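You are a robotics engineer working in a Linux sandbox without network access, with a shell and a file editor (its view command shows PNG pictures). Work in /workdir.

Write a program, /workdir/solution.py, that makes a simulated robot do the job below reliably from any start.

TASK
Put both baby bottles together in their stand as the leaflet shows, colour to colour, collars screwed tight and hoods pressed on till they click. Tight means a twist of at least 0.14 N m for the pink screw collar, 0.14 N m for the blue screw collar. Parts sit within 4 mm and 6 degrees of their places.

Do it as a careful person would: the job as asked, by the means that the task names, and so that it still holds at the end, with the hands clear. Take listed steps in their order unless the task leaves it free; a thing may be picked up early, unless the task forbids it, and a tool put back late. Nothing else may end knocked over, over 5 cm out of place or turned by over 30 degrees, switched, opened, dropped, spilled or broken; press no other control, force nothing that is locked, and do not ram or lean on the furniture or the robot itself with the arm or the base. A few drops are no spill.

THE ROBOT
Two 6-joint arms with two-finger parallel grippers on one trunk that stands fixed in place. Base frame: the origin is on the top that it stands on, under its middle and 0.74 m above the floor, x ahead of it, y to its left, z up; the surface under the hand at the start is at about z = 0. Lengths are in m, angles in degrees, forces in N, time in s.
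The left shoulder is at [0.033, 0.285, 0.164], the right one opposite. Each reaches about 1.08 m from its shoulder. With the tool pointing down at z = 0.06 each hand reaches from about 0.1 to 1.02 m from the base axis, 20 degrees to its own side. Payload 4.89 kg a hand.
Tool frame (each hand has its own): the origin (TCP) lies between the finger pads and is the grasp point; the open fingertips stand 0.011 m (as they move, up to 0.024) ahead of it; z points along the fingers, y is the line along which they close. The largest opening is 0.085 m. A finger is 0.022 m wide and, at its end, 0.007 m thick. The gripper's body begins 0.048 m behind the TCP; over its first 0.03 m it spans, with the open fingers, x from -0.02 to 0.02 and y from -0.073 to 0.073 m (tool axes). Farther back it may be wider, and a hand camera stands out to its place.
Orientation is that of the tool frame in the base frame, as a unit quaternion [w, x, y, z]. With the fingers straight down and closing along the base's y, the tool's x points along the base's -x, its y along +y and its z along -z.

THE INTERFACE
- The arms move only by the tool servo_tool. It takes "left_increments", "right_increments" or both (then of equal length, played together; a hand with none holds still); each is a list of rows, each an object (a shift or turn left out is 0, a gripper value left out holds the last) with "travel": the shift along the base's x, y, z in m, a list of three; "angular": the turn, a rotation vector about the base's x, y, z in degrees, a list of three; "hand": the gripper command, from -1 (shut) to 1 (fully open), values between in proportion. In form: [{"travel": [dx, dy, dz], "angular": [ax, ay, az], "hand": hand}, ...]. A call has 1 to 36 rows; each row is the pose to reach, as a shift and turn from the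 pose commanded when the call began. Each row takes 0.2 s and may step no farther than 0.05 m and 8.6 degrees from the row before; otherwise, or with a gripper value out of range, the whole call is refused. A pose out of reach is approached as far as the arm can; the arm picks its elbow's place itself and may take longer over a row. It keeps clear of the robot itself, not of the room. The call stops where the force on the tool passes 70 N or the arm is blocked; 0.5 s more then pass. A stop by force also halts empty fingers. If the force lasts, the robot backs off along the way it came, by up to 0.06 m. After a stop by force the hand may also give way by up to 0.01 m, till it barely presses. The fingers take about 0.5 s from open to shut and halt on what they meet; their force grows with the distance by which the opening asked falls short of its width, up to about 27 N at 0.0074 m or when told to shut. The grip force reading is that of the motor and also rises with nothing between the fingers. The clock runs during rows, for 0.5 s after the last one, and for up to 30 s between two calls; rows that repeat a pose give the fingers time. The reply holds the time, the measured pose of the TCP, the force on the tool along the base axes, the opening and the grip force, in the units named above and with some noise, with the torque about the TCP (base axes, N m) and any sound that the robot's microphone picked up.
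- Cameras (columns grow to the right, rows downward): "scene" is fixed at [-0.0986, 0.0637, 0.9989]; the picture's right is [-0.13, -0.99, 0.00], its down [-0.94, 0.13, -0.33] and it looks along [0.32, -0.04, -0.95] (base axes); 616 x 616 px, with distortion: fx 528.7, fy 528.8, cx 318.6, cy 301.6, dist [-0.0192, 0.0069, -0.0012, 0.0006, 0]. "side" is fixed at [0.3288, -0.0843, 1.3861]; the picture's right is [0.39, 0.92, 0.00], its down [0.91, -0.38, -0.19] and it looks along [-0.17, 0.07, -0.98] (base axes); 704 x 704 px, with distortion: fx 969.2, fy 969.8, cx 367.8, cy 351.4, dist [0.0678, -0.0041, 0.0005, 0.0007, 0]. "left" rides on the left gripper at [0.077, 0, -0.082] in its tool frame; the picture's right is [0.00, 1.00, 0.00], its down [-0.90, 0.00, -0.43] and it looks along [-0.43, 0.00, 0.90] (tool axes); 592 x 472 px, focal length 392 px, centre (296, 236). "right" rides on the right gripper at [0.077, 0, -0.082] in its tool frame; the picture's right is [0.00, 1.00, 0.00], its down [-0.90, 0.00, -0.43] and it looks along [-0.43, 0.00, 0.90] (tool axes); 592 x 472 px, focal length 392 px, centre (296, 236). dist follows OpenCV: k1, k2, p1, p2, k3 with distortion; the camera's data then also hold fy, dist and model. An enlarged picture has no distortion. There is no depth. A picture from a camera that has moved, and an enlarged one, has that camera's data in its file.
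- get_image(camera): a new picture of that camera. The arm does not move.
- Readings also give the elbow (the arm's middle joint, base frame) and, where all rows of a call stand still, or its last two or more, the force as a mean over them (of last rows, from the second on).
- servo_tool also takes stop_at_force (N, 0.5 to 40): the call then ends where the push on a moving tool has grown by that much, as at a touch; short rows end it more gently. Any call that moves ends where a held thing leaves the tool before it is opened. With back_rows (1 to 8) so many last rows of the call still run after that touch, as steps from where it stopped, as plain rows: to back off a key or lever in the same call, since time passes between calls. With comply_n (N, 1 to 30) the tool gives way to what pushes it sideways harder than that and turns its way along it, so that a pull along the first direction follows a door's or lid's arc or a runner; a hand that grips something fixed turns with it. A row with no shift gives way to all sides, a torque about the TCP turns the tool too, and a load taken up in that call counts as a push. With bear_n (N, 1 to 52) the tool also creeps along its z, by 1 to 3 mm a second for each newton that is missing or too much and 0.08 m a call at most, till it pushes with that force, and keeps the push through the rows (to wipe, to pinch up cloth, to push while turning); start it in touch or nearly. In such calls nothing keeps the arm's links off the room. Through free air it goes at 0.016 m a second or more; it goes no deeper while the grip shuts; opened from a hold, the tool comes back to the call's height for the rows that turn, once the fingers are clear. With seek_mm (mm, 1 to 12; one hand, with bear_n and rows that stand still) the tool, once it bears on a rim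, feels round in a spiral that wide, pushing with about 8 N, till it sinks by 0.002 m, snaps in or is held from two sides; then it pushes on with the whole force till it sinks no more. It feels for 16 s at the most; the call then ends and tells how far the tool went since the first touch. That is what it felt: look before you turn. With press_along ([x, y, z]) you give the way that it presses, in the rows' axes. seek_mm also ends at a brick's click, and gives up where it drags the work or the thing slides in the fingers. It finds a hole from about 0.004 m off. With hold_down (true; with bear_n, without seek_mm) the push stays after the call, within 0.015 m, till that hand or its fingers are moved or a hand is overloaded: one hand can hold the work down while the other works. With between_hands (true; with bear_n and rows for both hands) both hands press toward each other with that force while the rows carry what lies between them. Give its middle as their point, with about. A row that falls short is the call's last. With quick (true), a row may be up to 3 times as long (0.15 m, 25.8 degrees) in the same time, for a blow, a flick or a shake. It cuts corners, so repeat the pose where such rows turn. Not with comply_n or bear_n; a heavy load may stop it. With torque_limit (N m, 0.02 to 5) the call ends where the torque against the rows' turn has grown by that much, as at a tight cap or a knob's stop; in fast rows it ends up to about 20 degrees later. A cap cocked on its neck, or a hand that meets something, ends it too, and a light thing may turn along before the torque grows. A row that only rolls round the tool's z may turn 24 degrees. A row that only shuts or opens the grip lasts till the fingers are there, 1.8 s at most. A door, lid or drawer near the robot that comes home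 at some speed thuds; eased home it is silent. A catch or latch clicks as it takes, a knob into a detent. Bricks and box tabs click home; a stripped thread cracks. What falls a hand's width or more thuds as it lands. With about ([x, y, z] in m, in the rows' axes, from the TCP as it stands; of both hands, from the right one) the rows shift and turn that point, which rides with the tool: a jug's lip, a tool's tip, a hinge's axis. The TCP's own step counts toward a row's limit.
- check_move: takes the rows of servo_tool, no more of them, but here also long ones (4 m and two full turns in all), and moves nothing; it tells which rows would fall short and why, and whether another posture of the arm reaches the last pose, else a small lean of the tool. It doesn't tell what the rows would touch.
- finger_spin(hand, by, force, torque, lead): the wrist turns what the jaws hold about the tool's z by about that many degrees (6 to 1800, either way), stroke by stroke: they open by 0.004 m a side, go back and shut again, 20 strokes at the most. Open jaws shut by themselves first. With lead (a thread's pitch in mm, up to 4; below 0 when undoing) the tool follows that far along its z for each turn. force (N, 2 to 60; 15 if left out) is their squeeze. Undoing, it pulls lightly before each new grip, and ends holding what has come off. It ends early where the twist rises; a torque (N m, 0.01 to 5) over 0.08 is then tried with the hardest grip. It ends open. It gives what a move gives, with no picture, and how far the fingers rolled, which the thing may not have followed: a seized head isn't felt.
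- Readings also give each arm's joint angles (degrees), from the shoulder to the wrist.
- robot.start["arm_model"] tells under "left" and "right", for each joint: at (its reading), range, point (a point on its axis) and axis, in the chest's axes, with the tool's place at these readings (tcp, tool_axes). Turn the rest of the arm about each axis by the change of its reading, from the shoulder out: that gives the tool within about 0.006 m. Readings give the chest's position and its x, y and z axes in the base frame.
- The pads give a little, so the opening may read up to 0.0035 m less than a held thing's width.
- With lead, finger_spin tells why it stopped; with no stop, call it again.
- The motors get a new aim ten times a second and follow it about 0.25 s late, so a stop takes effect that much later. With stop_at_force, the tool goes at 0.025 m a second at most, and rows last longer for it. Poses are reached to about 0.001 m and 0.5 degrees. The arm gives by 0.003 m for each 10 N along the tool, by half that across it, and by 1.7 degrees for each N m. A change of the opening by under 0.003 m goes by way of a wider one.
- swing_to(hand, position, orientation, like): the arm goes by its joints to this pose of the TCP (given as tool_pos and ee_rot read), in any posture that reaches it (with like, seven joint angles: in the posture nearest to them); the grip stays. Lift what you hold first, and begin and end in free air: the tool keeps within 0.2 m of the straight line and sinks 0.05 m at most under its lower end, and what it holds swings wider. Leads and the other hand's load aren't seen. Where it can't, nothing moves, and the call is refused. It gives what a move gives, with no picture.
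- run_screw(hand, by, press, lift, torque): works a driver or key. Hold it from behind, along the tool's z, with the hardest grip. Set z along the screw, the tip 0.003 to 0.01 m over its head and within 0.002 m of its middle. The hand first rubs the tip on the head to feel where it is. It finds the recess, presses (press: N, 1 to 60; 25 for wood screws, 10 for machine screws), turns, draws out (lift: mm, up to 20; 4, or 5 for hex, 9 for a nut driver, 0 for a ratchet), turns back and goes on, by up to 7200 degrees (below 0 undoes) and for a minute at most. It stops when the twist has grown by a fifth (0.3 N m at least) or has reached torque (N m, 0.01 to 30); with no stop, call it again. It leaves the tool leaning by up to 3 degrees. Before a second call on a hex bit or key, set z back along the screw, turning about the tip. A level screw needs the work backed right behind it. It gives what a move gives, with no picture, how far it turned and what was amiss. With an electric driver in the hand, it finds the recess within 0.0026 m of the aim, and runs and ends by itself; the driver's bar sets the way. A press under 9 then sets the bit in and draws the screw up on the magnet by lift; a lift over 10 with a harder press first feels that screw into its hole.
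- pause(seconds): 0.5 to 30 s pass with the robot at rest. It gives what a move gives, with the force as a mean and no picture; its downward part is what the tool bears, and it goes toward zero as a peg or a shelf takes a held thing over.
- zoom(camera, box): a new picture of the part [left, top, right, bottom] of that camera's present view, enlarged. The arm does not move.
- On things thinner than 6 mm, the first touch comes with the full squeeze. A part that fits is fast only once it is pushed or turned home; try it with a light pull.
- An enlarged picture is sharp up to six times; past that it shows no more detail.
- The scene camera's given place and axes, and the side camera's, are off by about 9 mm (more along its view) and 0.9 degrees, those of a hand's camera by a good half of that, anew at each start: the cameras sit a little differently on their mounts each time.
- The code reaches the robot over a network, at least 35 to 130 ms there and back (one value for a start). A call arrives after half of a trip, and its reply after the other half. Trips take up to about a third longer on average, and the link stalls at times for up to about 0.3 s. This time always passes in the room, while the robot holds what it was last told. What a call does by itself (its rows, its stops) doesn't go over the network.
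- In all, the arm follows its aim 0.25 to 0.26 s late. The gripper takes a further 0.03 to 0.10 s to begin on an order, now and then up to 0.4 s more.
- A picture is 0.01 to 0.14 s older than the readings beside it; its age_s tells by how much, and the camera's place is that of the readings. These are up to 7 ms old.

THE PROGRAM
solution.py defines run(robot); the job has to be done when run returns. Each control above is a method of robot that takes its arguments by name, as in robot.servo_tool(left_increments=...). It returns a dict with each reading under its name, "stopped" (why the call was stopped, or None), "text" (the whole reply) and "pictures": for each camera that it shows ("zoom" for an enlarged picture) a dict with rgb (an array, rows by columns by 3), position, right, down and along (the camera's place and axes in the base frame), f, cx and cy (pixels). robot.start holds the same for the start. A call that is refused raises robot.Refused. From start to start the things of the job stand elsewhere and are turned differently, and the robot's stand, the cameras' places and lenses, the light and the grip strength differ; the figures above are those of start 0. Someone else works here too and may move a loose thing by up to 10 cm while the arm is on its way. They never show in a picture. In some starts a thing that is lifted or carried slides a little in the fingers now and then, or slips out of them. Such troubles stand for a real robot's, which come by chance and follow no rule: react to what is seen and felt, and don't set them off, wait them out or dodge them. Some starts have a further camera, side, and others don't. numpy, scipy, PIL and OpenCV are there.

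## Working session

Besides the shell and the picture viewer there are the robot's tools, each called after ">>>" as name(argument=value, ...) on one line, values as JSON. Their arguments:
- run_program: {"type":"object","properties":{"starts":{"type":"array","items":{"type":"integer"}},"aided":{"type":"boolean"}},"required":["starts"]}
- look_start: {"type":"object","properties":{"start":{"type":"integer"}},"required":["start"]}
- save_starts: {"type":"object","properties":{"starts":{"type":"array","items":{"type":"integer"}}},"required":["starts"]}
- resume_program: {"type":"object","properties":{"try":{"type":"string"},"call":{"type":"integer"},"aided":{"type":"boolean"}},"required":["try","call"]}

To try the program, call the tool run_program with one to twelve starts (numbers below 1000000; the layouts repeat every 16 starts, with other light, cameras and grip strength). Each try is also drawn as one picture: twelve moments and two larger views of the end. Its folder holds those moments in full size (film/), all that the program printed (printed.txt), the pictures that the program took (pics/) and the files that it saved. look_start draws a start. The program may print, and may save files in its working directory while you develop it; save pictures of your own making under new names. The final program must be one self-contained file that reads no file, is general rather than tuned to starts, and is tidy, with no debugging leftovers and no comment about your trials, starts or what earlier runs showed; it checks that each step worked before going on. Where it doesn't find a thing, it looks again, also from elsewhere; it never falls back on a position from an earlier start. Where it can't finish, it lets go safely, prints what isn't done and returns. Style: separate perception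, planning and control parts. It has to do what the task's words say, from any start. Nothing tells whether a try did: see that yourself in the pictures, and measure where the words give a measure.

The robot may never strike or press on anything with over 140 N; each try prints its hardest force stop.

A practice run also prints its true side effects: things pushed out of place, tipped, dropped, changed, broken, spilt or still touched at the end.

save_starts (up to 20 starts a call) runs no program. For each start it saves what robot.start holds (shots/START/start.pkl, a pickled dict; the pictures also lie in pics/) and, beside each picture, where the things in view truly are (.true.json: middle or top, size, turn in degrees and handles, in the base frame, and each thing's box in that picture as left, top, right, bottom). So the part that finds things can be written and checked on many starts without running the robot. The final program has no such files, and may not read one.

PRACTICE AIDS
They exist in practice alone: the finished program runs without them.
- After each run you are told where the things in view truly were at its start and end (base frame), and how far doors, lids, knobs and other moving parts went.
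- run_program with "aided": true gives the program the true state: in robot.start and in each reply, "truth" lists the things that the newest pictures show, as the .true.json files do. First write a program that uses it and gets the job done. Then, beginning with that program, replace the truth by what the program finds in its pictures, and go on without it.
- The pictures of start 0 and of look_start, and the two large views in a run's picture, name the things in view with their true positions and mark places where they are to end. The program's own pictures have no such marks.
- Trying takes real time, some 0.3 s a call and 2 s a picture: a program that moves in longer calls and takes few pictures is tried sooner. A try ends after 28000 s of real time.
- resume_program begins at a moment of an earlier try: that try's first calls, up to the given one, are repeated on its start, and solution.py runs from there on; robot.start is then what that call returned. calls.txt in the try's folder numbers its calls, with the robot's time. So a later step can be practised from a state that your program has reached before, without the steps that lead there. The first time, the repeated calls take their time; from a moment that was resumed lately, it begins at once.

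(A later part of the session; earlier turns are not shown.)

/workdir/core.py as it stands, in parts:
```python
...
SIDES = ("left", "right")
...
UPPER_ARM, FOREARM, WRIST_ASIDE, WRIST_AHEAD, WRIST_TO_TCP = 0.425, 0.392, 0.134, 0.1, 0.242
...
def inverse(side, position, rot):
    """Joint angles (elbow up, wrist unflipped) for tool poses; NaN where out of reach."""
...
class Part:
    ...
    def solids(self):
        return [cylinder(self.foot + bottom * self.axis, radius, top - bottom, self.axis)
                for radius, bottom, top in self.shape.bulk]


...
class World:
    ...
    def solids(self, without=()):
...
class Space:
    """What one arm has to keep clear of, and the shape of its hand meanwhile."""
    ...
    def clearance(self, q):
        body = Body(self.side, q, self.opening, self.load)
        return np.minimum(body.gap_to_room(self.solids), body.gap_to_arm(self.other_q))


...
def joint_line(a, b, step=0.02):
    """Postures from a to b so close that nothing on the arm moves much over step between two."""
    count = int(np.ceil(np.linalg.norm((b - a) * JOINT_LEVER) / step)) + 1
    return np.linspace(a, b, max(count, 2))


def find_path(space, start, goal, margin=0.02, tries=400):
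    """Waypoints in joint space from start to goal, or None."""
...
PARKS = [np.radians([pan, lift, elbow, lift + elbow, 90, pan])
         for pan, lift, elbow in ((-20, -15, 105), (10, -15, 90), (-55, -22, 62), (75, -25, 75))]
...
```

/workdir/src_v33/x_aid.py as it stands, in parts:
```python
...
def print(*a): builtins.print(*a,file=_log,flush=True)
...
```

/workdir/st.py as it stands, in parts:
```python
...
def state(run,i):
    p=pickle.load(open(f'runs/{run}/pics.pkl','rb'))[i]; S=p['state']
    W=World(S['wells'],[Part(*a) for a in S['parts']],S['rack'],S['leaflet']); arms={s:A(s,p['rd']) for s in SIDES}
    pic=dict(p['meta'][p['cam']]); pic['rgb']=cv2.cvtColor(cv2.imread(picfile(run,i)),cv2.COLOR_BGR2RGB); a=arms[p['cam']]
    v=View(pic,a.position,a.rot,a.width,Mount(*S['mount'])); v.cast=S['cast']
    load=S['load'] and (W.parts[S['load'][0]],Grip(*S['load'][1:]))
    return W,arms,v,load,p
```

```bash
cd /workdir && cat src/b2_parts.py src/z_dev.py; cat st.py tw.py t10.py; ls runs | tail -30
```

```text
# ======================================================================================
# The things of the job
# ======================================================================================
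@dataclass(frozen=True)
class Shape:
    """A body of revolution; heights count from its foot."""
    bulk: tuple            # cylinders (radius, bottom, top) that contain it
    width: float           # what the fingers read when they hold it
    floor: float           # the fingers stay above this height
    bite: float            # how far from the fingertips its axis crosses the pads
    rests: float           # height of its foot where it waits
    seat: float            # height of its foot once it is put on
    engage: float          # how far it slides down over what is beneath it
    slant: float = 0       # the tilt, in degrees, at which it may be let go to settle on its foot
    lean: float = 60       # the greatest angle, in degrees, between its axis and the fingers
    play: float = 0.022    # how much wider than it the fingers open
    lower: tuple = ()      # lower floors that will do at need

    @property
    def height(self):
        return self.bulk[-1][2]

    @property
    def radius(self):
        return max(radius for radius, _, _ in self.bulk)


SHAPES = {
    "bottle": Shape(((0.029, 0.0, 0.106), (0.0235, 0.106, 0.122)), 0.058, 0.068, 0.016, 0.0, 0.010, 0.026),
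    "vent": Shape(((0.004, 0.0, 0.062), (0.022, 0.062, 0.070), (0.009, 0.070, 0.084)),
                  0.0166, 0.0715, 0.006, 0.016, 0.064, 0.068),
    "teat": Shape(((0.022, 0.0, 0.003), (0.018, 0.003, 0.024), (0.008, 0.024, 0.047)),
                  0.0128, 0.029, 0.006, 0.0, 0.134, 0.016),
    "collar": Shape(((0.028, 0.0, 0.026),), 0.056, 0.003, 0.010, 0.0, 0.127, 0.054),
    "hood": Shape(((0.0275, 0.0, 0.051),), 0.055, 0.004, 0.012, 0.0, 0.140, 0.041),
}
# For picking up what has fallen over. A lying teat's nipple is too low for the fingers: they take its flange.
FALLEN_SHAPES = {kind: replace(SHAPES[kind], play=0.014, **changes) for kind, changes in (
    ("bottle", dict(lean=130, lower=(0.043, 0.018))),
    ("vent", dict(lean=90)),
    ("teat", dict(lean=130, slant=35, width=0.044, floor=-0.006, bite=0.008)),
    ("collar", dict(lean=140, slant=35, floor=0.001)),
    ("hood", dict(lean=140, slant=20, floor=0.01)))}
ORDER = ("bottle", "vent", "teat", "collar", "hood")
COLOURS = ("pink", "blue")
OWN_COLOUR = {"vent": "green", "teat": "yellow"}
STAND_HALF = np.array([0.108, 0.05, 0.018])
STAND_TOP, WELL_SPACING = 0.036, 0.116
RACK_HALF, RACK_TOP, RACK_SPACING = np.array([0.066, 0.036, 0.039]), 0.078, 0.076
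LEAFLET_WIDTH, LEAFLET_DEPTH, LEAFLET_HEIGHT = 0.42, 0.146, 0.265


@dataclass(eq=False)
class Part:
    kind: str
    colour: str
    foot: np.ndarray
    axis: np.ndarray = field(default_factory=UP.copy)
    well: str = None
    fallen: bool = False

    @property
    def shape(self):
        return (FALLEN_SHAPES if self.fallen else SHAPES)[self.kind]

    @property
    def middle(self):
        return self.foot + self.shape.height / 2 * self.axis

    @property
    def name(self):
        return f"{self.colour} {self.kind}"

    @property
    def in_rack(self):
        return self.kind == "vent" and not (self.well or self.fallen) and abs(self.foot[2] - self.shape.rests) < 0.002

    def solids(self):
        return [cylinder(self.foot + bottom * self.axis, radius, top - bottom, self.axis)
                for radius, bottom, top in self.shape.bulk]


@dataclass
class World:
    """Where things were last seen. Rack and leaflet are given as (x, y, yaw)."""
    wells: dict = field(default_factory=dict)
    parts: list = field(default_factory=list)
    rack: np.ndarray = None
    leaflet: np.ndarray = None

    def stack(self, colour):
        return sorted((part for part in self.parts if part.well == colour), key=lambda part: ORDER.index(part.kind))

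    def has(self, kind, colour):
        return any(part.kind == kind for part in self.stack(colour))

    def loose(self, kind, colour):
        """The parts of this kind that could still go on the bottle of this colour."""
        return [part for part in self.parts
                if part.well is None and (part.kind, part.colour) == (kind, OWN_COLOUR.get(kind, colour))]

    def seat(self, kind, colour):
        """A part of this kind as it sits on the bottle of this colour."""
        return Part(kind, OWN_COLOUR.get(kind, colour), self.wells[colour] + SHAPES[kind].seat * UP, well=colour)

    def sits(self, part):
        return np.linalg.norm(part.foot - self.seat(part.kind, part.well).foot) < 0.005

    def move_stand(self, wells):
        for part in self.parts:
            if part.well:
                part.foot = part.foot + wells[part.well] - self.wells[part.well]
        self.wells = wells

    def move_rack(self, vents):
        """Place the rack by the vent tubes that hang in it."""
        if len(vents) == 2:
            first, second = (vent.foot[:2] for vent in vents)
            self.rack = np.array([*(first + second) / 2, np.arctan2(*(second - first)[::-1])])
        elif vents and self.rack is not None:
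            holes = self.rack[:2] + np.outer((-0.5, 0.5), RACK_SPACING * turn(2, self.rack[2])[:2, 0])
            self.rack[:2] += min(vents[0].foot[:2] - holes, key=np.linalg.norm)

    def solids(self, without=()):
        solids = [solid for part in self.parts if part not in without for solid in part.solids()]
        if self.wells:
            x, y, yaw = stand_pose(self.wells)
            solids.append(box(np.array([x, y, STAND_HALF[2]]), STAND_HALF, turn(2, yaw)))
        if self.rack is not None:
            solids.append(box(np.array([*self.rack[:2], RACK_HALF[2] - 0.007]), RACK_HALF, turn(2, self.rack[2])))
        if self.leaflet is not None:
            solids.append(leaflet_solid(self.leaflet))
        return solids




import builtins,pickle,copy,sys,traceback,time as _time
np.set_printoptions(precision=4,suppress=True,linewidth=200)
_log=open('log.txt','w')
_now=[0.0]
def log(*a): builtins.print(f'{_now[0]:6.1f}',*a,file=_log,flush=True)
def _kind(n): return next((v for a,v in {'baby':'bottle','vent':'vent','teat':'teat','collar':'collar','hood':'hood'}.items() if a in n),None)
def mm(x): return np.round(np.asarray(x)*1000,1)
class Spy:
    """dev: records calls, notes things that jump"""
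    def __init__(s,robot): s.r=robot; s.start=robot.start; s.pics=[]; s.truth=list(robot.start.get('truth',[])); s.rd=dict(robot.start); s.n=0; s.tag=None; s.job=None
    def __getattr__(s,name):
        if name=='Refused': return s.r.Refused
        f=getattr(s.r,name)
        def g(**k):
            r=f(**k); s.n+=1
            if 't' in r: _now[0]=r['t']; s.rd.update(r)
            extra=[l for l in r['text'].split('\n') if not l.startswith(('left_','right_','chest','t:','left joints','right joints','head pan'))]
            if name in('servo_tool','pause') and any(extra) and not all(('as much as was asked' in l or 'torque grew' in l or 'so far' in l) for l in extra): log('  #',s.n,' / '.join(l for l in extra if 'as much as was asked' not in l)[:200])
            if 'truth' in r: s.merge(r['truth'])
            if r['pictures']:
                fr=sys._getframe(1); names=[]
                while fr and len(names)<6: names.append(fr.f_code.co_name); fr=fr.f_back
                J=s.job; cam=k.get('camera')
                state=dict(mount=(J.eyes.mounts[cam].place,J.eyes.mounts[cam].axes),cast=J.eyes.casts[cam],wells=dict(J.world.wells),rack=J.world.rack,leaflet=J.world.leaflet,parts=[(p.kind,p.colour,p.foot.copy(),p.axis.copy(),p.well,p.fallen) for p in J.world.parts],load=J.load and (J.world.parts.index(J.load.part),J.load.grip.foot,J.load.grip.axis)) if cam in SIDES else None
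                s.pics.append(dict(n=s.n,t=_now[0],tag='survey' if 'get_bearings' in names or 'look_round' in names else names[1:4],cam=cam,state=state,meta={c:{a:b for a,b in p.items() if a!='rgb'} for c,p in r['pictures'].items()},truth=[dict(t) for t in s.truth],rd={a:b for a,b in s.rd.items() if a.startswith(('left_','right_'))}))
                pickle.dump(s.pics,open('pics.pkl','wb'))
            return r
        return g
    def merge(s,T):
        free=list(range(len(s.truth)))
        pairs=sorted((np.linalg.norm(np.subtract(t['centre'],s.truth[i]['centre'])),j,i) for j,t in enumerate(T) for i in free if s.truth[i]['name']==t['name'])
        done=set()
        for d,j,i in pairs:
            if j in done or i not in free: continue
            t=T[j]
            twins=sum(o['name']==t['name'] for o in s.truth)
            if d>0.03 and twins<2 and _kind(t['name']) in('vent','teat'): continue
            near2=min(np.linalg.norm(np.subtract(t['centre'],s.rd[h+'_tool_pos'])) for h in SIDES)
            if d>0.004 and near2>0.075: log('  JUMP',s.n,t['name'],s.truth[i]['centre'],'->',t['centre'],'tilt',t['tilt'],'hand dist %.2f'%near2)
            s.truth[i]=t; done.add(j); free.remove(i)
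        s.truth+= [t for j,t in enumerate(T) if j not in done]
    def err(s,part):
        c=part.foot+part.axis*part.shape.height/2
        T=[t for t in s.truth if _kind(t['name'])==part.kind and (part.colour not in COLOURS or part.colour in t['name'])]
        if not T: return ''
        t=min(T,key=lambda t:np.linalg.norm(c-t['centre'])); return f"err {mm(c-t['centre'])} tilt {np.degrees(np.arccos(part.axis[2].clip(-1,1))):.1f}({t['tilt']})"
def wrap(owner,name,after=None,before=None):
    f=owner[name] if isinstance(owner,dict) else getattr(owner,name)
    def g(*a,**k):
        if before: before(*a,**k)
        r=f(*a,**k)
        if after: after(r,*a,**k)
        return r
    if isinstance(owner,dict): owner[name]=g
    else: setattr(owner,name,g)
_run=run
def run(robot):
    spy=Spy(robot); t0=_time.time(); G=globals(); last={'p':np.zeros(3)}
    wrap(Job,'__init__',lambda r,J,_:setattr(spy,'job',J))
    wrap(G,'fit_part',lambda r,*a,**k:last.update(s=r,best=max(last.get('best',0),r.score)))
    def sc(): return '%.2f/%.2f'%(last['s'].score,last['s'].seen)
    Trouble.__init__=lambda self,m:(Exception.__init__(self,m),log('TROUBLE',spy.n,m))[0]
    wrap(G,'calibrate',lambda r,*a:log('calibrate misfit %.2f'%r[2]))
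    wrap(Eyes,'take_stock',lambda r,E,V,*a,**k:log('stock',r,len(V),[(p.name+'*'*p.fallen+'^'*bool(p.well),spy.err(p)) for p in E.world.parts if p.fallen or not spy.err(p) or np.abs(np.array(spy.err(p)[5:].split(']')[0].split(),float)).max()>3.5][:4] if spy.truth else [(p.name,mm(p.middle)) for p in E.world.parts if p.fallen],len(E.world.parts)))
    wrap(Eyes,'locate',lambda r,E,v,p:log('   locate',len(spy.pics)-1,p.name,r,sc(),mm(p.foot),spy.err(p)))
    wrap(Eyes,'in_hand',lambda r,E,v,p,g:log('   hand',len(spy.pics)-1,'%.2f'%last['best'],None if r is None else mm(r.foot-g.foot),spy.err(p),'w',mm(v.opening)),lambda *a:last.update(best=0))
    wrap(Eyes,'target',lambda r,E,v,c:log('   target %.2f/%.2f'%(r.score,r.seen),mm(r.foot-(E.world.stack(c)[-1].foot if len(E.world.stack(c))>1 else E.world.wells[c]))[:2]))
    wrap(Planner,'taking',lambda r,W,p,g:W is spy.job.planner and log('TAKE',spy.n,p.name+'*'*p.fallen,mm(p.middle),*((r.side,'to',r.goal.well or ('lying' if r.goal.fallen else 'upright'),mm(r.goal.middle[:2]),'lean %.0f tool %.0f merit %.1f'%(np.degrees(np.arctan2(-r.grip.axis[0],-r.grip.axis[2])),np.degrees(np.arccos(-r.rot[2,2].clip(-1,1))),1000*r.merit)) if r else ())))
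    wrap(Planner,'screwing',lambda r,W,c:log('SCREW',spy.n,c,*((r.side,r.position,r.rot[:,2],np.degrees([r.start,r.end]),'merit %.1f'%(1000*r.merit)) if r else ())))
    wrap(World,'move_stand',None,lambda W,w:log('STAND MOVED',mm(w['pink']-W.wells['pink']),mm(w['blue']-W.wells['blue'])))
    wrap(Job,'slide_home',lambda r,J,p,rot:log('  home',r,mm(J.load.arm.position-p),J.load.arm.sounds),lambda J,p,rot:last.update(p=p))
    wrap(Arm,'line',lambda r,A,*a,**k:k.get('stop_at_force') in(4,14,30) and log('   lower',k['stop_at_force'],mm(A.position-last['p']),not r,A.read('wrist_force')))
    wrap(Arm,'roll',lambda r,A,ang,pace,tr,**k:k and (r[1] or pace==1) and log('   roll %.0f'%np.degrees(last.update(tot=last.get('tot',0)+r[0]) or last['tot']),r[1],pace,A.read('torque'),A.read('wrist_force')) or (k and not(r[1] or pace==1) and last.update(tot=last.get('tot',0)+r[0])))
    wrap(Job,'screw',None,lambda *a:last.update(tot=0))
    CALLS=[]
    wrap(Arm,'play',lambda r,A,rows,**k:CALLS.append(dict(n=spy.n,side=A.side,last=rows[-1],rows=len(rows),opt=k,stopped=r['stopped'],text=r['text'],aim0=last['aim0'],aim=A.aim,pos={h:np.array(r[h+'_tool_pos']) for h in SIDES},rot=A.rot,by=sys._getframe(2).f_code.co_name)),lambda A,*a,**k:last.update(aim0=A.aim.copy()))
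    def shots(J):
        for c in ('scene','side'):
            try: spy.get_image(camera=c)
            except Exception: pass
    wrap(Job,'free_hands',None,shots)
    def traced(f):
        def g(*a,**k):
            try: return f(*a,**k)
            except Trouble: raise
            except Exception: log('FAILED',traceback.format_exc()[-900:]); raise
        return g
    Job.assemble=traced(Job.assemble); Job.survey=traced(Job.survey)
    try: _run(spy)
    except Exception as e:
        log('FAILED',traceback.format_exc()[-900:]); builtins.print('FAILED',repr(e)[:200])
    pickle.dump(CALLS,open('calls.pkl','wb'))
    log('real',_time.time()-t0,'cpu',_time.process_time())
"""rebuild the job's state at a logged picture"""
from core import *
import pickle,glob,json
np.set_printoptions(precision=4,suppress=True,linewidth=200)
def picfile(run,i):
    F=[f for f in sorted(glob.glob(f'runs/{run}/pics/*.png')) if not f.split('/')[-1].startswith('000_')]
    F.sort(key=lambda f:int(f.split('/')[-1].split('_')[0])); return F[i]
class A:
    def __init__(s,side,rd):
        s.side=side; s.readings=rd
    read=Arm.read; position=Arm.position; rot=Arm.rot; joints=Arm.joints; width=Arm.width
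def state(run,i):
    p=pickle.load(open(f'runs/{run}/pics.pkl','rb'))[i]; S=p['state']
    W=World(S['wells'],[Part(*a) for a in S['parts']],S['rack'],S['leaflet']); arms={s:A(s,p['rd']) for s in SIDES}
    pic=dict(p['meta'][p['cam']]); pic['rgb']=cv2.cvtColor(cv2.imread(picfile(run,i)),cv2.COLOR_BGR2RGB); a=arms[p['cam']]
    v=View(pic,a.position,a.rot,a.width,Mount(*S['mount'])); v.cast=S['cast']
    load=S['load'] and (W.parts[S['load'][0]],Grip(*S['load'][1:]))
    return W,arms,v,load,p
from core import *
from truth import *
def true_world(T):
    W=World()
    for t in T:
        n=t['name']; c=np.array(t['centre'],float); y=np.radians(t['yaw'])
        if n=='bottle stand':
            d=np.array([np.cos(y),np.sin(y),0])*0.058; c[2]=0; W.wells={'pink':c-d,'blue':c+d}
        elif n=='leaflet':
            y+=np.pi/2; W.leaflet=np.array([c[0]-0.0965*np.cos(y),c[1]-0.0965*np.sin(y),y])
        elif n=='draining rack': W.rack=np.array([c[0],c[1],y])
        else:
            kind={'baby':'bottle','vent':'vent','teat':'teat','collar':'collar','hood':'hood'}
            k=next(v for a,v in kind.items() if a in n)
            col=n.split()[0] if k!='teat' else 'yellow'
            W.parts.append(Part(k,col,np.array([c[0],c[1],t['foot_top_z'][0]])))
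    return W
def layout(s):
    T=things(s)
    if len(T)<13: T=things(s+16)
    return true_world(T)
from st import *
C=pickle.load(open('runs/029_start77/calls.pkl','rb'))
for c in C:
    if 318<=c['n']<=342:
        s=c['side']; print(c['n'],s,c['by'],c['rows'],np.degrees(inverse(s,c['pos'][s],c['rot'])).round(),c['pos'][s].round(3))
029_start83
029_start84
029_start85
029_start86
030_start84
031_start84
032_start16
032_start17
032_start18
032_start19
032_start20
032_start21
032_start22
032_start23
032_start24
032_start25
032_start26
032_start27
033_start87
033_start88
033_start89
033_start90
033_start91
033_start92
033_start93
033_start94
033_start95
033_start96
033_start97
033_start98
```

```bash
cd /workdir && ls runs/033_start93 runs/033_start93/film | head -50; sed -n '300,325p' runs/033_start93/calls.txt | cut -c1-260; cat runs/033_start93/printed.txt | cut -c1-600; python3 t10.py
```

```text
runs/033_start93:
calls.txt
film
film.png
pics
printed.txt
solution.py

runs/033_start93/film:
00_0s.png
01_26s.png
02_64s.png
03_96s.png
04_120s.png
05_156s.png
06_206s.png
07_260s.png
08_324s.png
09_404s.png
10_537s.png
11_632s.png
300 558.9 s servo_tool
301 559.0 s get_image
302 560.2 s servo_tool
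303 561.9 s servo_tool
304 569.1 s servo_tool
305 570.0 s servo_tool
306 584.1 s servo_tool
307 589.2 s servo_tool
308 592.6 s servo_tool
309 593.7 s servo_tool
310 594.9 s servo_tool
311 598.6 s servo_tool
312 600.6 s servo_tool
313 607.0 s servo_tool
314 608.0 s servo_tool
315 609.1 s servo_tool
316 610.1 s servo_tool
317 610.9 s servo_tool
318 611.9 s servo_tool
319 612.8 s servo_tool
320 613.8 s servo_tool
321 614.6 s servo_tool
322 615.5 s servo_tool
323 616.5 s servo_tool
324 617.5 s servo_tool
325 618.3 s servo_tool
Stopped: the right arm was stopped on its way: stopped in row 1 (right hand): the arm was blocked (forearm on the robot's body); the commanded pose is now the measured one. Not done: put the hood in its place on the pink side; put the hood in its place on the blue side, and the steps after that.
The hands could not be cleared: the right arm was stopped on its way: stopped in row 1 (right hand): the arm was blocked (forearm on the robot's body); the commanded pose is now the measured one.
318 left fingers 2 [ 61.   8. 112. 120.  90.  32.] [ 0.189 -0.082  0.144]
319 left roll 36 [ 61.   8. 112. 121.  90.  15.] [ 0.189 -0.08   0.144]
320 left fingers 2 [ 61.   8. 112. 120.  90.  15.] [ 0.189 -0.08   0.144]
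321 left roll 1 [ 61.   8. 112. 120.  90.  32.] [ 0.189 -0.081  0.144]
322 left fingers 2 [ 61.   8. 112. 120.  90.  32.] [ 0.189 -0.08   0.144]
323 left roll 36 [ 61.   8. 112. 120.  90.  31.] [ 0.189 -0.081  0.144]
324 left fingers 2 [ 61.   8. 112. 120.  90.  31.] [ 0.189 -0.081  0.144]
325 left line 5 [ 61.   4. 106. 109.  90.  31.] [ 0.187 -0.079  0.215]
326 left line 2 [ 61.   4. 105. 110.  90.  31.] [ 0.189 -0.082  0.214]
328 right fingers 2 [ -8.  13. 155.  82.  26.   4.] [ 0.19  -0.084  0.088]
329 right line 6 [-21.  13. 153.  78.  41.   2.] [ 0.21  -0.136  0.091]
330 left follow 20 [-20. -15. 105.  91.  90. -20.] [0.466 0.422 0.329]
331 right fingers 2 [-21.  13. 153.  78.  40.   2.] [ 0.21  -0.136  0.091]
332 right follow 24 [   6.  -44.  127.   42.   67. -108.] [ 0.057 -0.189  0.283]
333 right follow 23 [ 35. -26. 145. 109.  91.  -5.] [ 0.159 -0.189  0.102]
335 right line 3 [ 36. -24. 148. 114.  91.  -4.] [ 0.154 -0.192  0.078]
336 right line 2 [ 35. -25. 148. 113.  91.  -5.] [ 0.156 -0.194  0.08 ]
338 right line 15 [ 34. -17. 154. 127.  91.  -5.] [ 0.151 -0.2    0.026]
339 right line 2 [ 35. -17. 154. 128.  91.  -5.] [ 0.147 -0.199  0.025]
340 right fingers 2 [ 35. -17. 154. 128.  91.  -5.] [ 0.147 -0.199  0.025]
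341 right line 2 [ 35. -19. 154. 125.  91.  -5.] [ 0.146 -0.199  0.034]
342 right line 2 [ 35. -18. 154. 125.  91.  -5.] [ 0.149 -0.199  0.033]
```

```bash
cd /workdir && cat src/c1_fit.py src/c2_find.py
```

```text
# ======================================================================================
# Perception: pictures and outlines
# ======================================================================================
# Each colour is bounded by lines a * red + b * yellow >= least in the plane of chroma().
COLOUR_RANGES = {"pink": ((1, -1, 0.12), (0, -1, -0.16)), "blue": ((-1, -1, 0.16), (0, -1, 0.02)),
                 "green": ((-1, 0, 0.2), (0, 1, 0.05)), "yellow": ((-1, 1, 0.19), (1, 0, -0.05)),
                 "pale": ((0, -1, -0.16),)}
GLOSSY_RIM = 0.004  # this far in from its outline, a part mirrors the table more than it shows its own colour


@dataclass
class Mount:
    """Place of a hand's camera and its axes (right, down, along) in the tool frame."""
    place: np.ndarray
    axes: np.ndarray

    def shifted(self, change):
        return Mount(self.place + change[:3], Rotation.from_rotvec(change[3:]).as_matrix() @ self.axes)


def chroma(rgb):
    """Red over green and green over blue as logarithms, which light and shade hardly change."""
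    logs = np.log(rgb.astype(np.float32) + 10)
    return logs[..., :2] - logs[..., 1:]


def ramp(value, low, high):
    return np.clip((value - low) / (high - low), 0, 1)


def tint(likeness):
    return ramp(likeness, -0.04, 0.05)


def finger_hulls(opening):
    """Corners of convex pieces that cover the fingers, in the tool frame."""
    half, tip = opening / 2, finger_reach(opening)

    def corners(x, ys, zs):
        return list(itertools.product((-x, x), ys, zs))

    joint = corners(0.014, (half + 0.004, half + 0.034), (tip - 0.04, tip - 0.06))
    pieces = [corners(0.0115, (half - 0.0005, half + 0.008), (tip + 0.0005, tip - 0.039)),
              corners(0.008, (half + 0.01,), (tip - 0.006,)) + joint,
              corners(0.02, (0.012, 0.06 + 0.2 * opening), (-0.065,)) + joint]
    return [np.array(piece) * (1, sign, 1) for piece in pieces for sign in (-1, 1)]


class View:
    """A picture of a hand's camera, with the pose of that hand."""

    def __init__(self, picture, position, rot, opening, mount):
        self.rgb = cv2.GaussianBlur(np.asarray(picture["rgb"]), (0, 0), 0.6)
        self.f, self.centre = picture["f"], np.array([picture["cx"], picture["cy"]]) - 0.5
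        self.position, self.rot, self.opening = position, rot, opening
        self.cast = np.zeros(2)
        self.place_camera(mount)

    def place_camera(self, mount):
        self.origin, self.axes = self.position + self.rot @ mount.place, self.rot @ mount.axes
        self.free = np.zeros(self.rgb.shape[:2], np.uint8)
        self.free[3:-3, 3:-3] = 1
        for hull in finger_hulls(self.opening):
            pixels = self.project(self.position + hull @ self.rot.T).round().astype(np.int32)
            cv2.fillConvexPoly(self.free, cv2.convexHull(pixels), 0)
        self.free = cv2.erode(self.free, np.ones((5, 5), np.uint8))

    def depth(self, points):
        return (points - self.origin) @ self.axes[:, 2]

    def project(self, points):
        local = (points - self.origin) @ self.axes
        return self.centre + self.f * local[..., :2] / np.maximum(local[..., 2:], 0.005)

    def cell(self, points):
        """Column and row of the pixel nearest to each point."""
        limit = np.array(self.free.shape[::-1]) - 1
        return np.moveaxis(np.clip(self.project(points), 0, limit).round().astype(int), -1, 0)

    def shows(self, points):
        """Which points lie in the picture and are not hidden by the fingers."""
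        column, row = self.cell(points)
        return (self.free[row, column] > 0) & (self.depth(points) > 0.02)

    def sample(self, pixels):
        return cv2.remap(self.rgb, pixels.astype(np.float32), None, cv2.INTER_LINEAR,
                         borderMode=cv2.BORDER_REPLICATE).astype(np.float32)

    def likeness(self, rgb, colour):
        """How far each pixel lies inside a colour's range (below 0: outside); "pale" is all that is not wood."""
        red, yellow = np.moveaxis(chroma(rgb) - self.cast, -1, 0)
        return np.min([a * red + b * yellow - least for a, b, least in COLOUR_RANGES[colour]], 0)


@dataclass
class Outline:
    """Points where a thing's edge should show, each with the outward normal of its plane of sight."""
    points: np.ndarray
    normals: np.ndarray
    colours: np.ndarray

    def only(self, keep):
        return Outline(self.points[keep], self.normals[keep], self.colours[keep])


def sight_normals(points, tangents, outward, origin):
    normals = np.cross(tangents, points - origin)
    normals /= np.linalg.norm(normals, axis=-1, keepdims=True) + 1e-12
    return normals * np.sign(np.sum(normals * outward, -1, keepdims=True))


class Lathe:
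    """A body of revolution from corners (radius, height); above clear_from it is transparent."""

    def __init__(self, corners, clear_from=np.inf):
        corners = np.array(corners, float)
        self.corners = np.vstack([(0, corners[0, 1]), corners, (0, corners[-1, 1])])
        self.clear_from = clear_from
        sides = np.diff(self.corners, axis=0)
        self.lengths = np.linalg.norm(sides, axis=1)
        self.tangents = sides / self.lengths[:, None]
        self.normals = self.tangents[:, ::-1] * (1, -1)

    def radius_at(self, height):
        return np.interp(height, self.corners[:, 1] + 1e-9 * np.arange(len(self.corners)), self.corners[:, 0])

    def pierced(self, points, origin, front_only=False):
        """Which lines of sight from the origin through these points, in the body's frame, pass through it."""
        rays = origin - points
        rays /= np.linalg.norm(rays, axis=-1, keepdims=True)
        near = np.geomspace(0.001, 0.15, 24)
        levels = (self.corners[:, 1] + [[-1e-4], [1e-4]]).ravel()
        steps = np.hstack([(levels - points[:, 2:]) / (rays[:, 2:] + 1e-9), np.tile([*near, *-near], (len(points), 1))])
        path = points[:, None] + (np.maximum(steps, 0) if front_only else steps)[..., None] * rays[:, None]
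        return np.any(np.hypot(path[..., 0], path[..., 1]) < self.radius_at(path[..., 2]) - 0.00015, 1)

    def outline(self, origin, colour, spacing=0.0018):
        """The outline in the body's own frame, as seen from the origin."""
        distance, bearing = np.hypot(*origin[:2]) + 1e-9, np.arctan2(origin[1], origin[0])
        across, up = self.normals.T
        offset = across * self.corners[1:, 0] + up * (self.corners[1:, 1] - origin[2])
        rows = []
        for i, (radius, height) in enumerate(self.corners[1:-1]):
            angles = np.linspace(-np.pi, np.pi, int(2 * np.pi * radius / spacing), endpoint=False)
            below, above = (across[j] * distance * np.cos(angles) > offset[j] for j in (i, i + 1))
            if height == self.clear_from:
                rows += [(radius, height, angle, 0, 0, 0, 1) for angle in angles[below]]
            elif self.normals[i] @ self.tangents[i + 1] < 0:
                rows += [(radius, height, angle, 0, 0, *(self.normals[i] + self.normals[i + 1]))
                         for angle in angles[below != above]]
        for i in np.nonzero(np.abs(offset) < np.abs(across) * distance)[0]:
            angle, count = np.arccos(offset[i] / (across[i] * distance)), int(self.lengths[i] / spacing) + 1
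            for t, sign in itertools.product((np.arange(count) + 0.5) / count * self.lengths[i], (-1, 1)):
                rows.append((*(self.corners[i] + t * self.tangents[i]), sign * angle, *self.tangents[i], *self.normals[i]))
        rows = np.array(rows)
        spokes = turn(2, bearing + rows[:, 2])[:, :, 0]
        points, tangents, outward = (rows[:, [i]] * spokes + rows[:, [i + 1]] * UP for i in (0, 3, 5))
        tangents = np.where(tangents.any(1, keepdims=True), tangents, np.cross(UP, spokes))
        outline = Outline(points, sight_normals(points, tangents, outward, origin),
                          np.where(points[:, 2] > self.clear_from, "pale", colour))
        seam = points[:, 2] == self.clear_from
        return outline.only(np.where(seam, ~self.pierced(points, origin, True), ~self.pierced(points, origin)))


@dataclass
class Sighting:
    """A pose fitted to a picture."""
    foot: np.ndarray
    frame: np.ndarray
    seen: float = 0.0        # the share of the outline that is in sight
    score: float = 0.0       # the share of that which the picture bears out
    coloured: float = 0.0    # the same for its coloured stretches alone
    edges: np.ndarray = None

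    @property
    def axis(self):
        return self.frame[:, 2]

    @property
    def weight(self):
        return self.score * min(1.0, self.seen / 0.6)


def edge_evidence(view, outline, reach):
    """Search lines across the outline: how edge-like each step along them is, and where exactly."""
    pixels = view.project(outline.points)
    across = outline.normals @ view.axes[:, :2]
    gain = 1 / np.linalg.norm(across, axis=1)
    across *= gain[:, None]
    gain *= view.f / view.depth(outline.points)
    lines = pixels[:, None] + np.arange(-reach - 4.5, reach + 5)[:, None] * across[:, None]
    rgb, deeper = view.sample(lines), view.sample(lines - (GLOSSY_RIM * gain[:, None] * across)[:, None])
    like, like_deeper = np.zeros((2, *rgb.shape[:2]))
    for colour in set(outline.colours):
        group = outline.colours == colour
        like[group], like_deeper[group] = view.likeness(rgb[group], colour), view.likeness(deeper[group], colour)

    def at(values, offset):
        first = int(offset + 4.5)
        return values[:, first:first + 2 * reach + 1]

    jump = at(rgb, 1.5) - at(rgb, -1.5)
    before, here, after = (np.maximum(np.sum(jump * (at(rgb, t + 0.5) - at(rgb, t - 0.5)), -1), 0) for t in (-1, 0, 1))
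    peak = np.clip((after - before) / (2 * np.maximum(2 * here - before - after, 1e-3)), -1, 1)
    sharp = np.where(np.abs(peak) < 0.75, 1.0, 0.6) * np.tanh(np.linalg.norm(jump, axis=-1) / 10)
    inside = tint(np.maximum.reduce([at(like, t) for t in (-1.5, -2.5, -4.5)] + [at(like_deeper, -1.5)]))
    fall = np.tanh(np.maximum(at(like, -1.5) + at(like, -2.5) - at(like, 1.5) - at(like, 2.5), 0) / 0.16)
    evidence = sharp * inside * (0.3 + 0.7 * fall * (1 - 0.6 * tint(at(like, 2.5))))
    offsets = np.arange(-reach, reach + 1) + peak
    return pixels, across, gain, evidence, offsets


def best_shift(across, evidence, reach):
    """Offsets along the search lines that the best shift of the whole outline in the picture gives."""
    steps = np.arange(-reach, reach + 1, 1 + reach // 16)
    shifts = np.stack(np.meshgrid(steps, steps), -1).reshape(-1, 2)
    shifts = shifts[np.linalg.norm(shifts, axis=1) <= reach]
    tolerant = ndimage.gaussian_filter1d(evidence, 1 + reach / 20, axis=1)
    offsets = shifts @ across.T
    totals = tolerant[np.arange(len(across)), np.round(offsets).astype(int) + reach].sum(1)
    return offsets[np.argmax(totals * (1 - 0.15 * np.sum(shifts ** 2, 1) / reach ** 2))]


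def fit_outline(view, outline_of, foot, frame, freedom, search, hidden=None):
    """Move a body until its outline lies on the picture's edges.

    outline_of(origin) gives the outline in the body's frame. Each row of freedom is a motion (shift, then
    turn about the foot) of the size that is to be expected; search is how far off the guess may be.
    """
    amounts = np.zeros(len(freedom))
    sighting = Sighting(foot, frame)
    for stage, window in enumerate((8.0, 4.0, 2.0, 1.0)):
        whole = outline_of((view.origin - sighting.foot) @ sighting.frame)
        outline = Outline(sighting.foot + whole.points @ sighting.frame.T, whole.normals @ sighting.frame.T, whole.colours)
        outline = outline.only(view.shows(outline.points))
        if hidden and len(outline.points):
            outline = outline.only(~hidden(outline.points))
        if len(outline.points) < 12:
            return Sighting(foot, frame)
        wide = 0 if stage else int(np.clip(search * view.f / view.depth(foot), 3, 60))
        reach = max(wide, int(2 * window) + 1)
        pixels, across, gain, evidence, offsets = edge_evidence(view, outline, reach)
        expected = best_shift(across, evidence, reach) if wide else np.zeros(len(pixels))
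        lever = np.cross(outline.points - sighting.foot, outline.normals)
        slopes = gain[:, None] * np.hstack([outline.normals, lever]) @ freedom.T
        lines = np.arange(len(pixels))
        for _ in range(4):
            weights = evidence / (1 + ((offsets - expected[:, None]) / window) ** 2) ** 2
            chosen = np.argmax(weights, 1)
            weight, found = weights[lines, chosen], offsets[lines, chosen]
            weighted = slopes.T * weight ** 2 / window ** 2
            step = np.linalg.solve(weighted @ slopes + np.eye(len(amounts)), weighted @ found - amounts)
            expected = slopes @ step
        amounts += step
        motion = amounts @ freedom
        good = (evidence[lines, chosen] > 0.5) & (np.abs(found - expected) < 1.5)
        borne = evidence[lines, chosen] * ramp(np.abs(found - expected), 2.5, 1.0)
        coloured = borne[outline.colours != "pale"]
        sighting = Sighting(foot + motion[:3], Rotation.from_rotvec(motion[3:]).as_matrix() @ frame,
                            len(pixels) / len(whole.points), borne.mean(), coloured.sum() / max(len(coloured), 8),
                            (pixels + found[:, None] * across)[good])
    return sighting


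# ======================================================================================
# Perception: finding the things
# ======================================================================================
PROFILES = {kind: Lathe(np.array(corners) / 1000, clear_from) for kind, clear_from, corners in (
    ("bottle", 41.5 / 1000, [(27, 0), (29.1, 2.9), (29.1, 41.5), (29, 90.4), (27.4, 97.8), (23.3, 105), (22.5, 121.3)]),
    ("vent", np.inf, [(4.1, 0), (4.5, 62), (17, 62), (17, 68), (21.8, 68), (21.8, 69.6), (8.4, 70), (8.4, 83), (7.4, 84)]),
    ("teat", np.inf, [(21.9, 0), (21.9, 2.3), (18.2, 3), (18.5, 8.1), (16.9, 15.5), (12.7, 21.8), (7.3, 27.1), (6.2, 30.7),
                      (6, 36.1), (6.8, 41.3), (5.7, 45), (2.4, 47.2)]),
    ("collar", np.inf, [(27.8, 0), (28, 0.9), (27.8, 20), (23.5, 20), (23.6, 24.9), (22.4, 26.2)]),
    ("hood", np.inf, [(27.2, 0), (27.4, 12), (27, 23.7), (25.6, 35.4), (21, 46.8), (13, 50), (5, 51)]))}
RING_RADIUS = 0.038
RING = Lathe([(RING_RADIUS, STAND_TOP - 0.0001), (RING_RADIUS, STAND_TOP)])
# Where each kind shows as a round patch from above: height over the table, inner and outer radius.
PATCHES = {"bottle": (0.075, 0.0, 0.032), "vent": (0.086, 0.0, 0.022), "teat": (0.01, 0.0, 0.021),
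           "collar": (0.02, 0.0, 0.028), "hood": (0.03, 0.0, 0.028), "ring": (STAND_TOP, 0.028, RING_RADIUS)}
# The tilts at which a fallen part comes to rest: on its side first, then propped up by something or upside down.
TILTS = {"bottle": (90, 72, 54), "vent": (75, 50, 25, 0), "teat": (111,), "collar": (90, 180), "hood": (96, 180)}
COLOURED_AT = {"bottle": 0.02, "vent": 0.066, "teat": 0.012, "collar": 0.013, "hood": 0.025}
< truncated lines 283-323 >
... return hidden


def fit_part(view, part, freedom, search, others=(), in_air=False):
    """Fit a part's outline, starting from where it is thought to be."""
    floor = STAND_TOP if part.well else RACK_TOP if part.in_rack and not in_air else -np.inf
    return fit_outline(view, lambda origin: PROFILES[part.kind].outline(origin, part.colour), part.foot,
                       upright_to(part.axis), freedom, search,
                       hidden_by(view, [other_part for other_part in others if other_part is not part], floor))


def fit_ring(view, colour, well, freedom, search, others=()):
    return fit_outline(view, lambda origin: RING.outline(origin, colour), well, np.eye(3), freedom, search,
                       hidden_by(view, others))


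def find_stand(views, world):
    """The two wells, where the pictures best show both rings the right distance apart; None if they do not."""
    guesses = [world.wells] if world.wells else []
    for view in views:
        rings = [[fit_ring(view, colour, seed, SHIFTS[:2] * 0.02, 0.015)
                  for seed in colour_peaks([view], colour, PATCHES["ring"], 3)] for colour in COLOURS]
        guesses += [{"pink": pink.foot, "blue": blue.foot} for pink, blue in itertools.product(*rings)
                    if min(pink.weight, blue.weight) > SURE
                    and abs(np.linalg.norm(pink.foot - blue.foot) - WELL_SPACING) < 0.008]

    def support(wells):
        stacked = [replace(part, foot=part.foot + wells[part.well] - world.wells[part.well])
                   for part in world.parts if part.well]
        return min(sum(fit_ring(view, colour, wells[colour], SHIFTS[:2] * 0.002, 0.004, stacked).weight ** 2
                       for view in views) for colour in COLOURS)

    return max(guesses, key=support, default=None)


def wells_at(pose):
    along = WELL_SPACING / 2 * turn(2, pose[2])[:, 0]
    middle = np.array([*pose[:2], 0.0])
    return {"pink": middle - along, "blue": middle + along}


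def stand_pose(wells):
    pink, blue = (wells[colour] for colour in COLOURS)
    return np.array([*(pink + blue)[:2] / 2, np.arctan2(*(blue - pink)[1::-1])])


def calibrate(views, mount, wells):
    """The camera's mount and the wells that agree best with the rings in all pictures, and the misfit in pixels."""
    rings = [(view, colour, fit_ring(view, colour, wells[colour], SHIFTS * 0.02, 0.025))
             for view in views for colour in COLOURS]
    rings = [(view, colour, ring.edges) for view, colour, ring in rings if ring.score > 0.6 and ring.seen > 0.5]
    if len(rings) < 5:
        return mount, wells, np.inf

    def misfits(x):
        moved, places = mount.shifted(x[:6]), wells_at(x[6:])
        rows = []
        for view, colour, edges in rings:
            origin = view.position + view.rot @ moved.place
            rays = np.column_stack([(edges - view.centre) / view.f, np.ones(len(edges))]) @ (view.rot @ moved.axes).T
            depth = (STAND_TOP - origin[2]) / rays[:, 2]
            radius = np.linalg.norm((origin + rays * depth[:, None] - places[colour])[:, :2], axis=1)
            rows.append((radius - RING_RADIUS) * view.f / depth)
        return rows

    x = least_squares(lambda x: np.concatenate(misfits(x) + [x[:3] / 0.0025, x[3:6] / 0.005]),
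                      np.concatenate([np.zeros(6), stand_pose(wells)]), loss="soft_l1", f_scale=0.5, x_scale=0.001).x
    return mount.shifted(x[:6]), wells_at(x[6:]), max(np.median(np.abs(row)) for row in misfits(x))


def find_leaflet(views):
    """Pose of the leaflet, from where its pale face ends against the table; None if it is not seen."""
    pale = [tint(view.likeness(view.rgb, "pale")) for view in views]
    slope = np.array([LEAFLET_DEPTH, 0.0, LEAFLET_HEIGHT]) / np.hypot(LEAFLET_DEPTH, LEAFLET_HEIGHT)
    sideways = np.array([0.0, 1.0, 0.0])
    edge = [(y * sideways, slope, (1, 0, 0)) for y in np.linspace(-0.19, 0.19, 12)]
    edge += [(sign * LEAFLET_WIDTH / 2 * sideways + s * slope, -sign * sideways, -sign * sideways)
             for sign in (-1, 1) for s in (0.02, 0.04, 0.06, 0.08)]
    points, inward, backward = np.swapaxes(np.array(edge, float), 0, 1)

    def contrast(poses, gap):
        probes = np.stack([points + gap * inward, points - gap * backward])
        probes = np.einsum("nij,abj->nabi", turn(2, poses[:, 2]), probes) + poses[:, None, None] * (1, 1, 0)
        total, count = 0.0, 0
        for view, image in zip(views, pale):
            column, row = view.cell(probes)
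            shown = view.shows(probes).all(1)
            values = image[row, column]
            total, count = total + shown * (values[:, 0] - values[:, 1]), count + shown
        return np.mean(total / np.maximum(count, 1), 1)

    pose, score = np.array([0.38, 0.0, 0.0]), 0.0
    for step, counts in ((0.016, (12, 22, 7)), (0.006, (3, 4, 3)), (0.002, (3, 3, 3))):
        axes = [np.arange(-n, n + 1) * size for n, size in zip(counts, (step, step, 5 * step))]
        poses = pose + np.array(list(itertools.product(*axes)))
        scores = np.concatenate([contrast(chunk, 1.5 * step) for chunk in np.array_split(poses, len(poses) // 2000 + 1)])
        pose, score = poses[np.argmax(scores)], scores.max()
    return pose if score > 0.3 else None


def lowest_point(part):
    down = part.axis[2] * part.axis - UP
    points = part.foot + PROFILES[part.kind].corners @ (down / (np.linalg.norm(down) + 1e-9), part.axis)
    return points[np.argmin(points[:, 2])]


def move_part(part, foot, axis):
    """Give a part a new pose; one that has fallen over stays on the table."""
    part.foot, part.axis = foot, axis / np.linalg.norm(axis)
    if part.fallen:
        part.foot = foot - lowest_point(part)[2] * UP
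    return part


def lying(kind, colour, place, heading, tilt):
    """A fallen part with its most coloured stretch over this place."""
    axis = turn(2, np.radians(heading)) @ turn(1, np.radians(tilt)) @ UP
    return move_part(Part(kind, colour, place, fallen=True), place - COLOURED_AT[kind] * axis, axis)


def turned_over(part):
    return replace(part, foot=part.foot + part.shape.height * part.axis, axis=-part.axis, fallen=bool(part.axis[2] > -0.99))


def play_of(part, size):
    """The motions that are open to a part where it rests."""
    if part.well:
        return SHIFTS * size * 2 / 3
    turns = [(part.middle, 2 * size / part.shape.height * UP), (lowest_point(part), 10 * size * np.cross(UP, part.axis))]
    return np.vstack([SHIFTS[:2] * size] + [[*np.cross(spin, part.foot - pivot), *spin] for pivot, spin in turns * part.fallen])


def confirm(views, part, others):
    """Move a guessed part to where the pictures agree on it; returns how well the best two bear it out."""
    def sightings(size, search):
        fits = [fit_part(view, part, play_of(part, size), search, others) for view in views if view.shows(part.middle)]
        return sorted(fits, key=lambda fit: -fit.weight)

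    rough = sightings(0.01, 0.015)[:2]
    if not rough or rough[0].weight < SURE:
        return 0.0
    move_part(part, *np.average([(fit.foot, fit.axis) for fit in rough], 0, [fit.weight ** 4 for fit in rough]))
    fine = sightings(0.0005, 0.0)
    return sum(fit.weight for fit in fine[:2]) / 2 * ramp(max([fit.coloured for fit in fine], default=0), 0.2, 0.5)


def standing_guesses(views, kind, colour, solids):
    shade, count = ("pale", 14) if kind == "bottle" else (colour, 5)
    return [Part(kind, colour, seed + SHAPES[kind].rests * UP) for seed in colour_peaks(views, shade, PATCHES[kind], count, solids)]


def fallen_guesses(views, kind, colour, solids):
    """For each patch of its colour, the ways that a part would best lie there."""
    guesses = []
    for tilt in TILTS[kind]:
        model = lying(kind, colour, 0 * UP, 0, tilt)
        for seed in colour_peaks(views, colour, ((model.foot + COLOURED_AT[kind] * model.axis)[2], 0.0, 0.02), 4, solids):
            parts = [lying(kind, colour, seed, heading, tilt) for heading in range(0, 360, 30)]
            for view in sorted(views, key=lambda view: view.shows(np.array([part.middle for part in parts])).sum())[-2:]:
                best = max((fit_part(view, part, play_of(part, 0.01), 0.012) for part in parts), key=lambda fit: fit.weight)
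                guesses.append(move_part(replace(model), best.foot, best.axis))
    return guesses


def find_parts(views, wanted, world, fallen_too, seated):
    """Parts for the wanted (kind, colour) pairs, no two in one place; those that no picture shows are left out.

    They are sought on the table and at the places on the bottles that are given as seated.
    """
    solids = world.solids() + MAST + ARM_BASES
    guessers = [(standing_guesses, 1.0)] + fallen_too * [(fallen_guesses, 0.85)]
    guesses = [(trust * confirm(views, guess, world.parts), guess) for name in dict.fromkeys(wanted)
               for guesser, trust in guessers for guess in guesser(views, *name, solids)]
    guesses += [(confirm(views, guess, world.parts) * world.sits(guess), guess) for guess in seated]
    places, table, scores = [], {}, np.zeros((len(wanted), len(guesses)))
    for score, guess in sorted(guesses, key=lambda pair: -pair[0]):
        place = next((i for i, middle in enumerate(places) if np.linalg.norm((guess.middle - middle)[:2]) < 0.035), len(places))
        places[place:place + 1] = places[place:place + 1] or [guess.middle]
        for row, name in enumerate(wanted):
            if name == (guess.kind, guess.colour) and score > max(0.75 * SURE, scores[row, place]):
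                scores[row, place], table[row, place] = score, guess
    return [table[cell] for cell in zip(*linear_sum_assignment(-scores ** 2)) if cell in table]


def find_in_hand(view, part, grip):
    """How a part sits between the fingers, starting from how it was last held; None if it is not there."""
    x, y, z = view.rot.T
    pads = view.position + (finger_reach(part.shape.width) - part.shape.bite) * z
    best = None
    tilts = [0 * y] + [sign * tilt for tilt in (0.15 * y, 0.1 * x, 0.35 * y) for sign in (1, -1)]
    for tilt, slide in itertools.product(tilts, (0.0, 0.008)):
        swing = Rotation.from_rotvec(tilt).as_matrix()
        axis = swing @ view.rot @ grip.axis
        guess = replace(part, foot=pads + swing @ (view.position + view.rot @ grip.foot - pads) - slide * axis, axis=axis)
        freedom = np.array([[*shift, 0, 0, 0] for shift in (0.003 * x, 0.0015 * y, 0.003 * z)]
                           + [[*np.cross(pivot, guess.foot - pads), *pivot] for pivot in (0.03 * y, 0.015 * x)])
        sighting = fit_part(view, guess, freedom, 0.005, in_air=True)
        if best is None or sighting.score > best.score + 0.03:
            best = sighting
        if best.score > 0.7:
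            break
    return Grip((best.foot - view.position) @ view.rot, best.axis @ view.rot) if best.score > SURE * 0.75 else None


class Eyes:
    """Takes pictures with the hands' cameras and keeps the world up to date with them."""

    def __init__(self, robot, arms, world):
        self.robot, self.arms, self.world = robot, arms, world
        self.casts = {side: np.zeros(2) for side in SIDES}
        self.mounts = {}
        for side, arm in arms.items():
            picture = robot.start["pictures"][side]
            axes = arm.rot.T @ np.column_stack([picture[name] for name in ("right", "down", "along")])
            self.mounts[side] = Mount((picture["position"] - arm.position) @ arm.rot, Rotation.from_matrix(axes).as_matrix())

    def look(self, side):
        arm = self.arms[side]
        view = View(self.robot.get_image(camera=side)["pictures"][side], arm.position, arm.rot, arm.width, self.mounts[side])
        view.cast = self.casts[side]
        return view

    def first_sight(self, side, views):
        """Learn a camera's colour cast and roughly where stand and leaflet are; True if the stand was seen."""
        self.casts[side] = wood_cast(views)
        for view in views:
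            view.cast = self.casts[side]
        if self.world.leaflet is None:
            self.world.leaflet = find_leaflet(views)
        self.world.wells = find_stand(views, World()) or self.world.wells
        return bool(self.world.wells)

    def calibrate(self, side, views):
        mount, wells, misfit = calibrate(views, self.mounts[side], self.world.wells)
        if misfit > 1.0:
            return False
        self.mounts[side], self.world.wells = mount, wells
        for view in views:
            view.place_camera(mount)
        return True

    def take_stock(self, views, fallen_too, offered=()):
        """Find everything anew in pictures from above; True if nothing is missing.

        Offered are the (kind, colour) pairs of parts that have been brought to their bottle and may be on it.
        """
        world = self.world
        leaflet, wells = find_leaflet(views), find_stand(views, world)
        if leaflet is not None:
            world.leaflet = leaflet
        if max(np.linalg.norm(wells[colour] - world.wells[colour]) for colour in COLOURS) > 0.003:
            world.move_stand(wells)
        stacked = [part for part in world.parts if part.well]
        wanted = [(kind, OWN_COLOUR.get(kind, colour)) for kind in ORDER for colour in COLOURS if not world.has(kind, colour)]
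        seated = [world.seat(*name) for name in offered if not world.has(*name)]
        found = find_parts(views, wanted, World(world.wells, stacked, None, world.leaflet), fallen_too, seated)
        world.move_rack([part for part in found if part.in_rack])
        world.parts = stacked + found
        return len(found) == len(wanted) and world.leaflet is not None

    def locate(self, view, part):
        """Measure a part from near by, and which way up a loose collar is; True if it is about where it was."""
        others = [other_part for other_part in self.world.parts if other_part is not part]
        guesses = [part, turned_over(part)] if part.kind == "collar" and not part.well else [part]
        sighting, guess = max(((fit_part(view, guess, play_of(guess, 0.006), 0.01, others), guess) for guess in guesses),
                              key=lambda pair: pair[0].weight + 0.1 * (pair[1] is part))
        if sighting.weight > SURE:
            part.fallen = guess.fallen
            move_part(part, sighting.foot, sighting.axis)
        return sighting.weight > SURE

    def in_hand(self, view, part, grip):
        grip = find_in_hand(view, part, grip)
        if grip:
            grip.place(part, view.position, view.rot)
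        return grip

    def target(self, view, colour):
        """What the next part has to meet, seen past the part in the hand: the well, or the top of its stack."""
        stack, parts = self.world.stack(colour), self.world.parts
        if len(stack) > 1:
            return fit_part(view, stack[-1], SHIFTS[:2] * 0.005, 0.01, parts)
        return fit_ring(view, colour, self.world.wells[colour], SHIFTS[:2] * 0.005, 0.01, parts)
```

```bash
cd /workdir && cat > t11.py <<'EOF'
from st import *
run='029_start77'
P=pickle.load(open(f'runs/{run}/pics.pkl','rb'))
i=max(j for j,p in enumerate(P) if p['n']<330 and p['cam'] in SIDES)
W,arms,v,load,p=state(run,i)
C={c['n']:c for c in pickle.load(open(f'runs/{run}/calls.pkl','rb'))}
q0=inverse('right',C[331]['pos']['right'],C[331]['rot']); q1=inverse('right',C[333]['pos']['right'],C[333]['rot'])
sp=Space('right',W.solids(),PARKS[0],0.077)
def out(q):
    return UPPER_ARM*np.sin(q[...,1])+FOREARM*np.sin(q[...,1]+q[...,2])+WRIST_AHEAD*np.cos(q[...,1]+q[...,2]-q[...,3])
for m in (0.025,0.012,0.006):
    path=find_path(sp,q0,q1,m)
    print(m,None if path is None else np.degrees(path).round())
    if path:
        fine=np.vstack([joint_line(a,b,0.05) for a,b in zip(path,path[1:])])
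        print(out(fine).round(3)); print(sp.clearance(fine).round(3))
print(C[332]['text'])
EOF
python3 t11.py
```

```text
0.025 None
0.012 None
0.006 [[ -21.   13.  153.   78.   40.    2.]
 [  13.  -58.  121.   33.   73. -135.]
 [  35.  -26.  145.  109.   91.   -5.]]
[0.197 0.209 0.219 0.228 0.236 0.243 0.248 0.251 0.253 0.252 0.25  0.246 0.24  0.232 0.221 0.209 0.195 0.179 0.162 0.142 0.121 0.098 0.074 0.074 0.094 0.114 0.133 0.15  0.166 0.181 0.194 0.207 0.218
 0.227 0.235 0.242 0.248 0.252 0.255]
[0.008 0.009 0.009 0.011 0.015 0.014 0.013 0.013 0.014 0.017 0.02  0.024 0.029 0.035 0.037 0.039 0.041 0.041 0.034 0.029 0.025 0.022 0.021 0.021 0.02  0.02  0.02  0.021 0.017 0.012 0.013 0.018 0.028
 0.041 0.057 0.058 0.05  0.044 0.035]
t: 635.0
left_tool_pos: [0.4666, 0.4218, 0.3289]
left_ee_rot: [0.001, 0.001, 1.0, -0.002]
left_wrist_force: [-0.1, 0.1, -0.2]
left_torque: [0.01, -0.02, 0.0]
left_gripper_width: 0.0783
left_grip_force: 0.0
left_joint angles: [-19.6, -14.8, 0.0, 105.4, 90.6, 89.8, -19.8]
left_elbow: [-0.0415, 0.3778, 0.5765]
right_tool_pos: [0.0573, -0.1888, 0.2826]
right_ee_rot: [0.07, 0.728, -0.562, -0.386]
right_wrist_force: [0.0, 0.4, -0.4]
right_torque: [0.02, -0.01, 0.01]
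right_gripper_width: 0.0768
right_grip_force: 0.1
right_joint angles: [6.0, -44.3, 0.0, 127.3, 41.9, 66.6, -107.5]
right_elbow: [-0.2361, -0.444, 0.4657]
right joints allow a turn about the tool's z of: [280.0, -60.0]
chest position: [-0.0001, -0.0001, 0.1641]
chest axes: [[1.0, 0.0, 0.0], [0.0, 1.0, 0.0], [0.0, 0.0, 1.0]]
```

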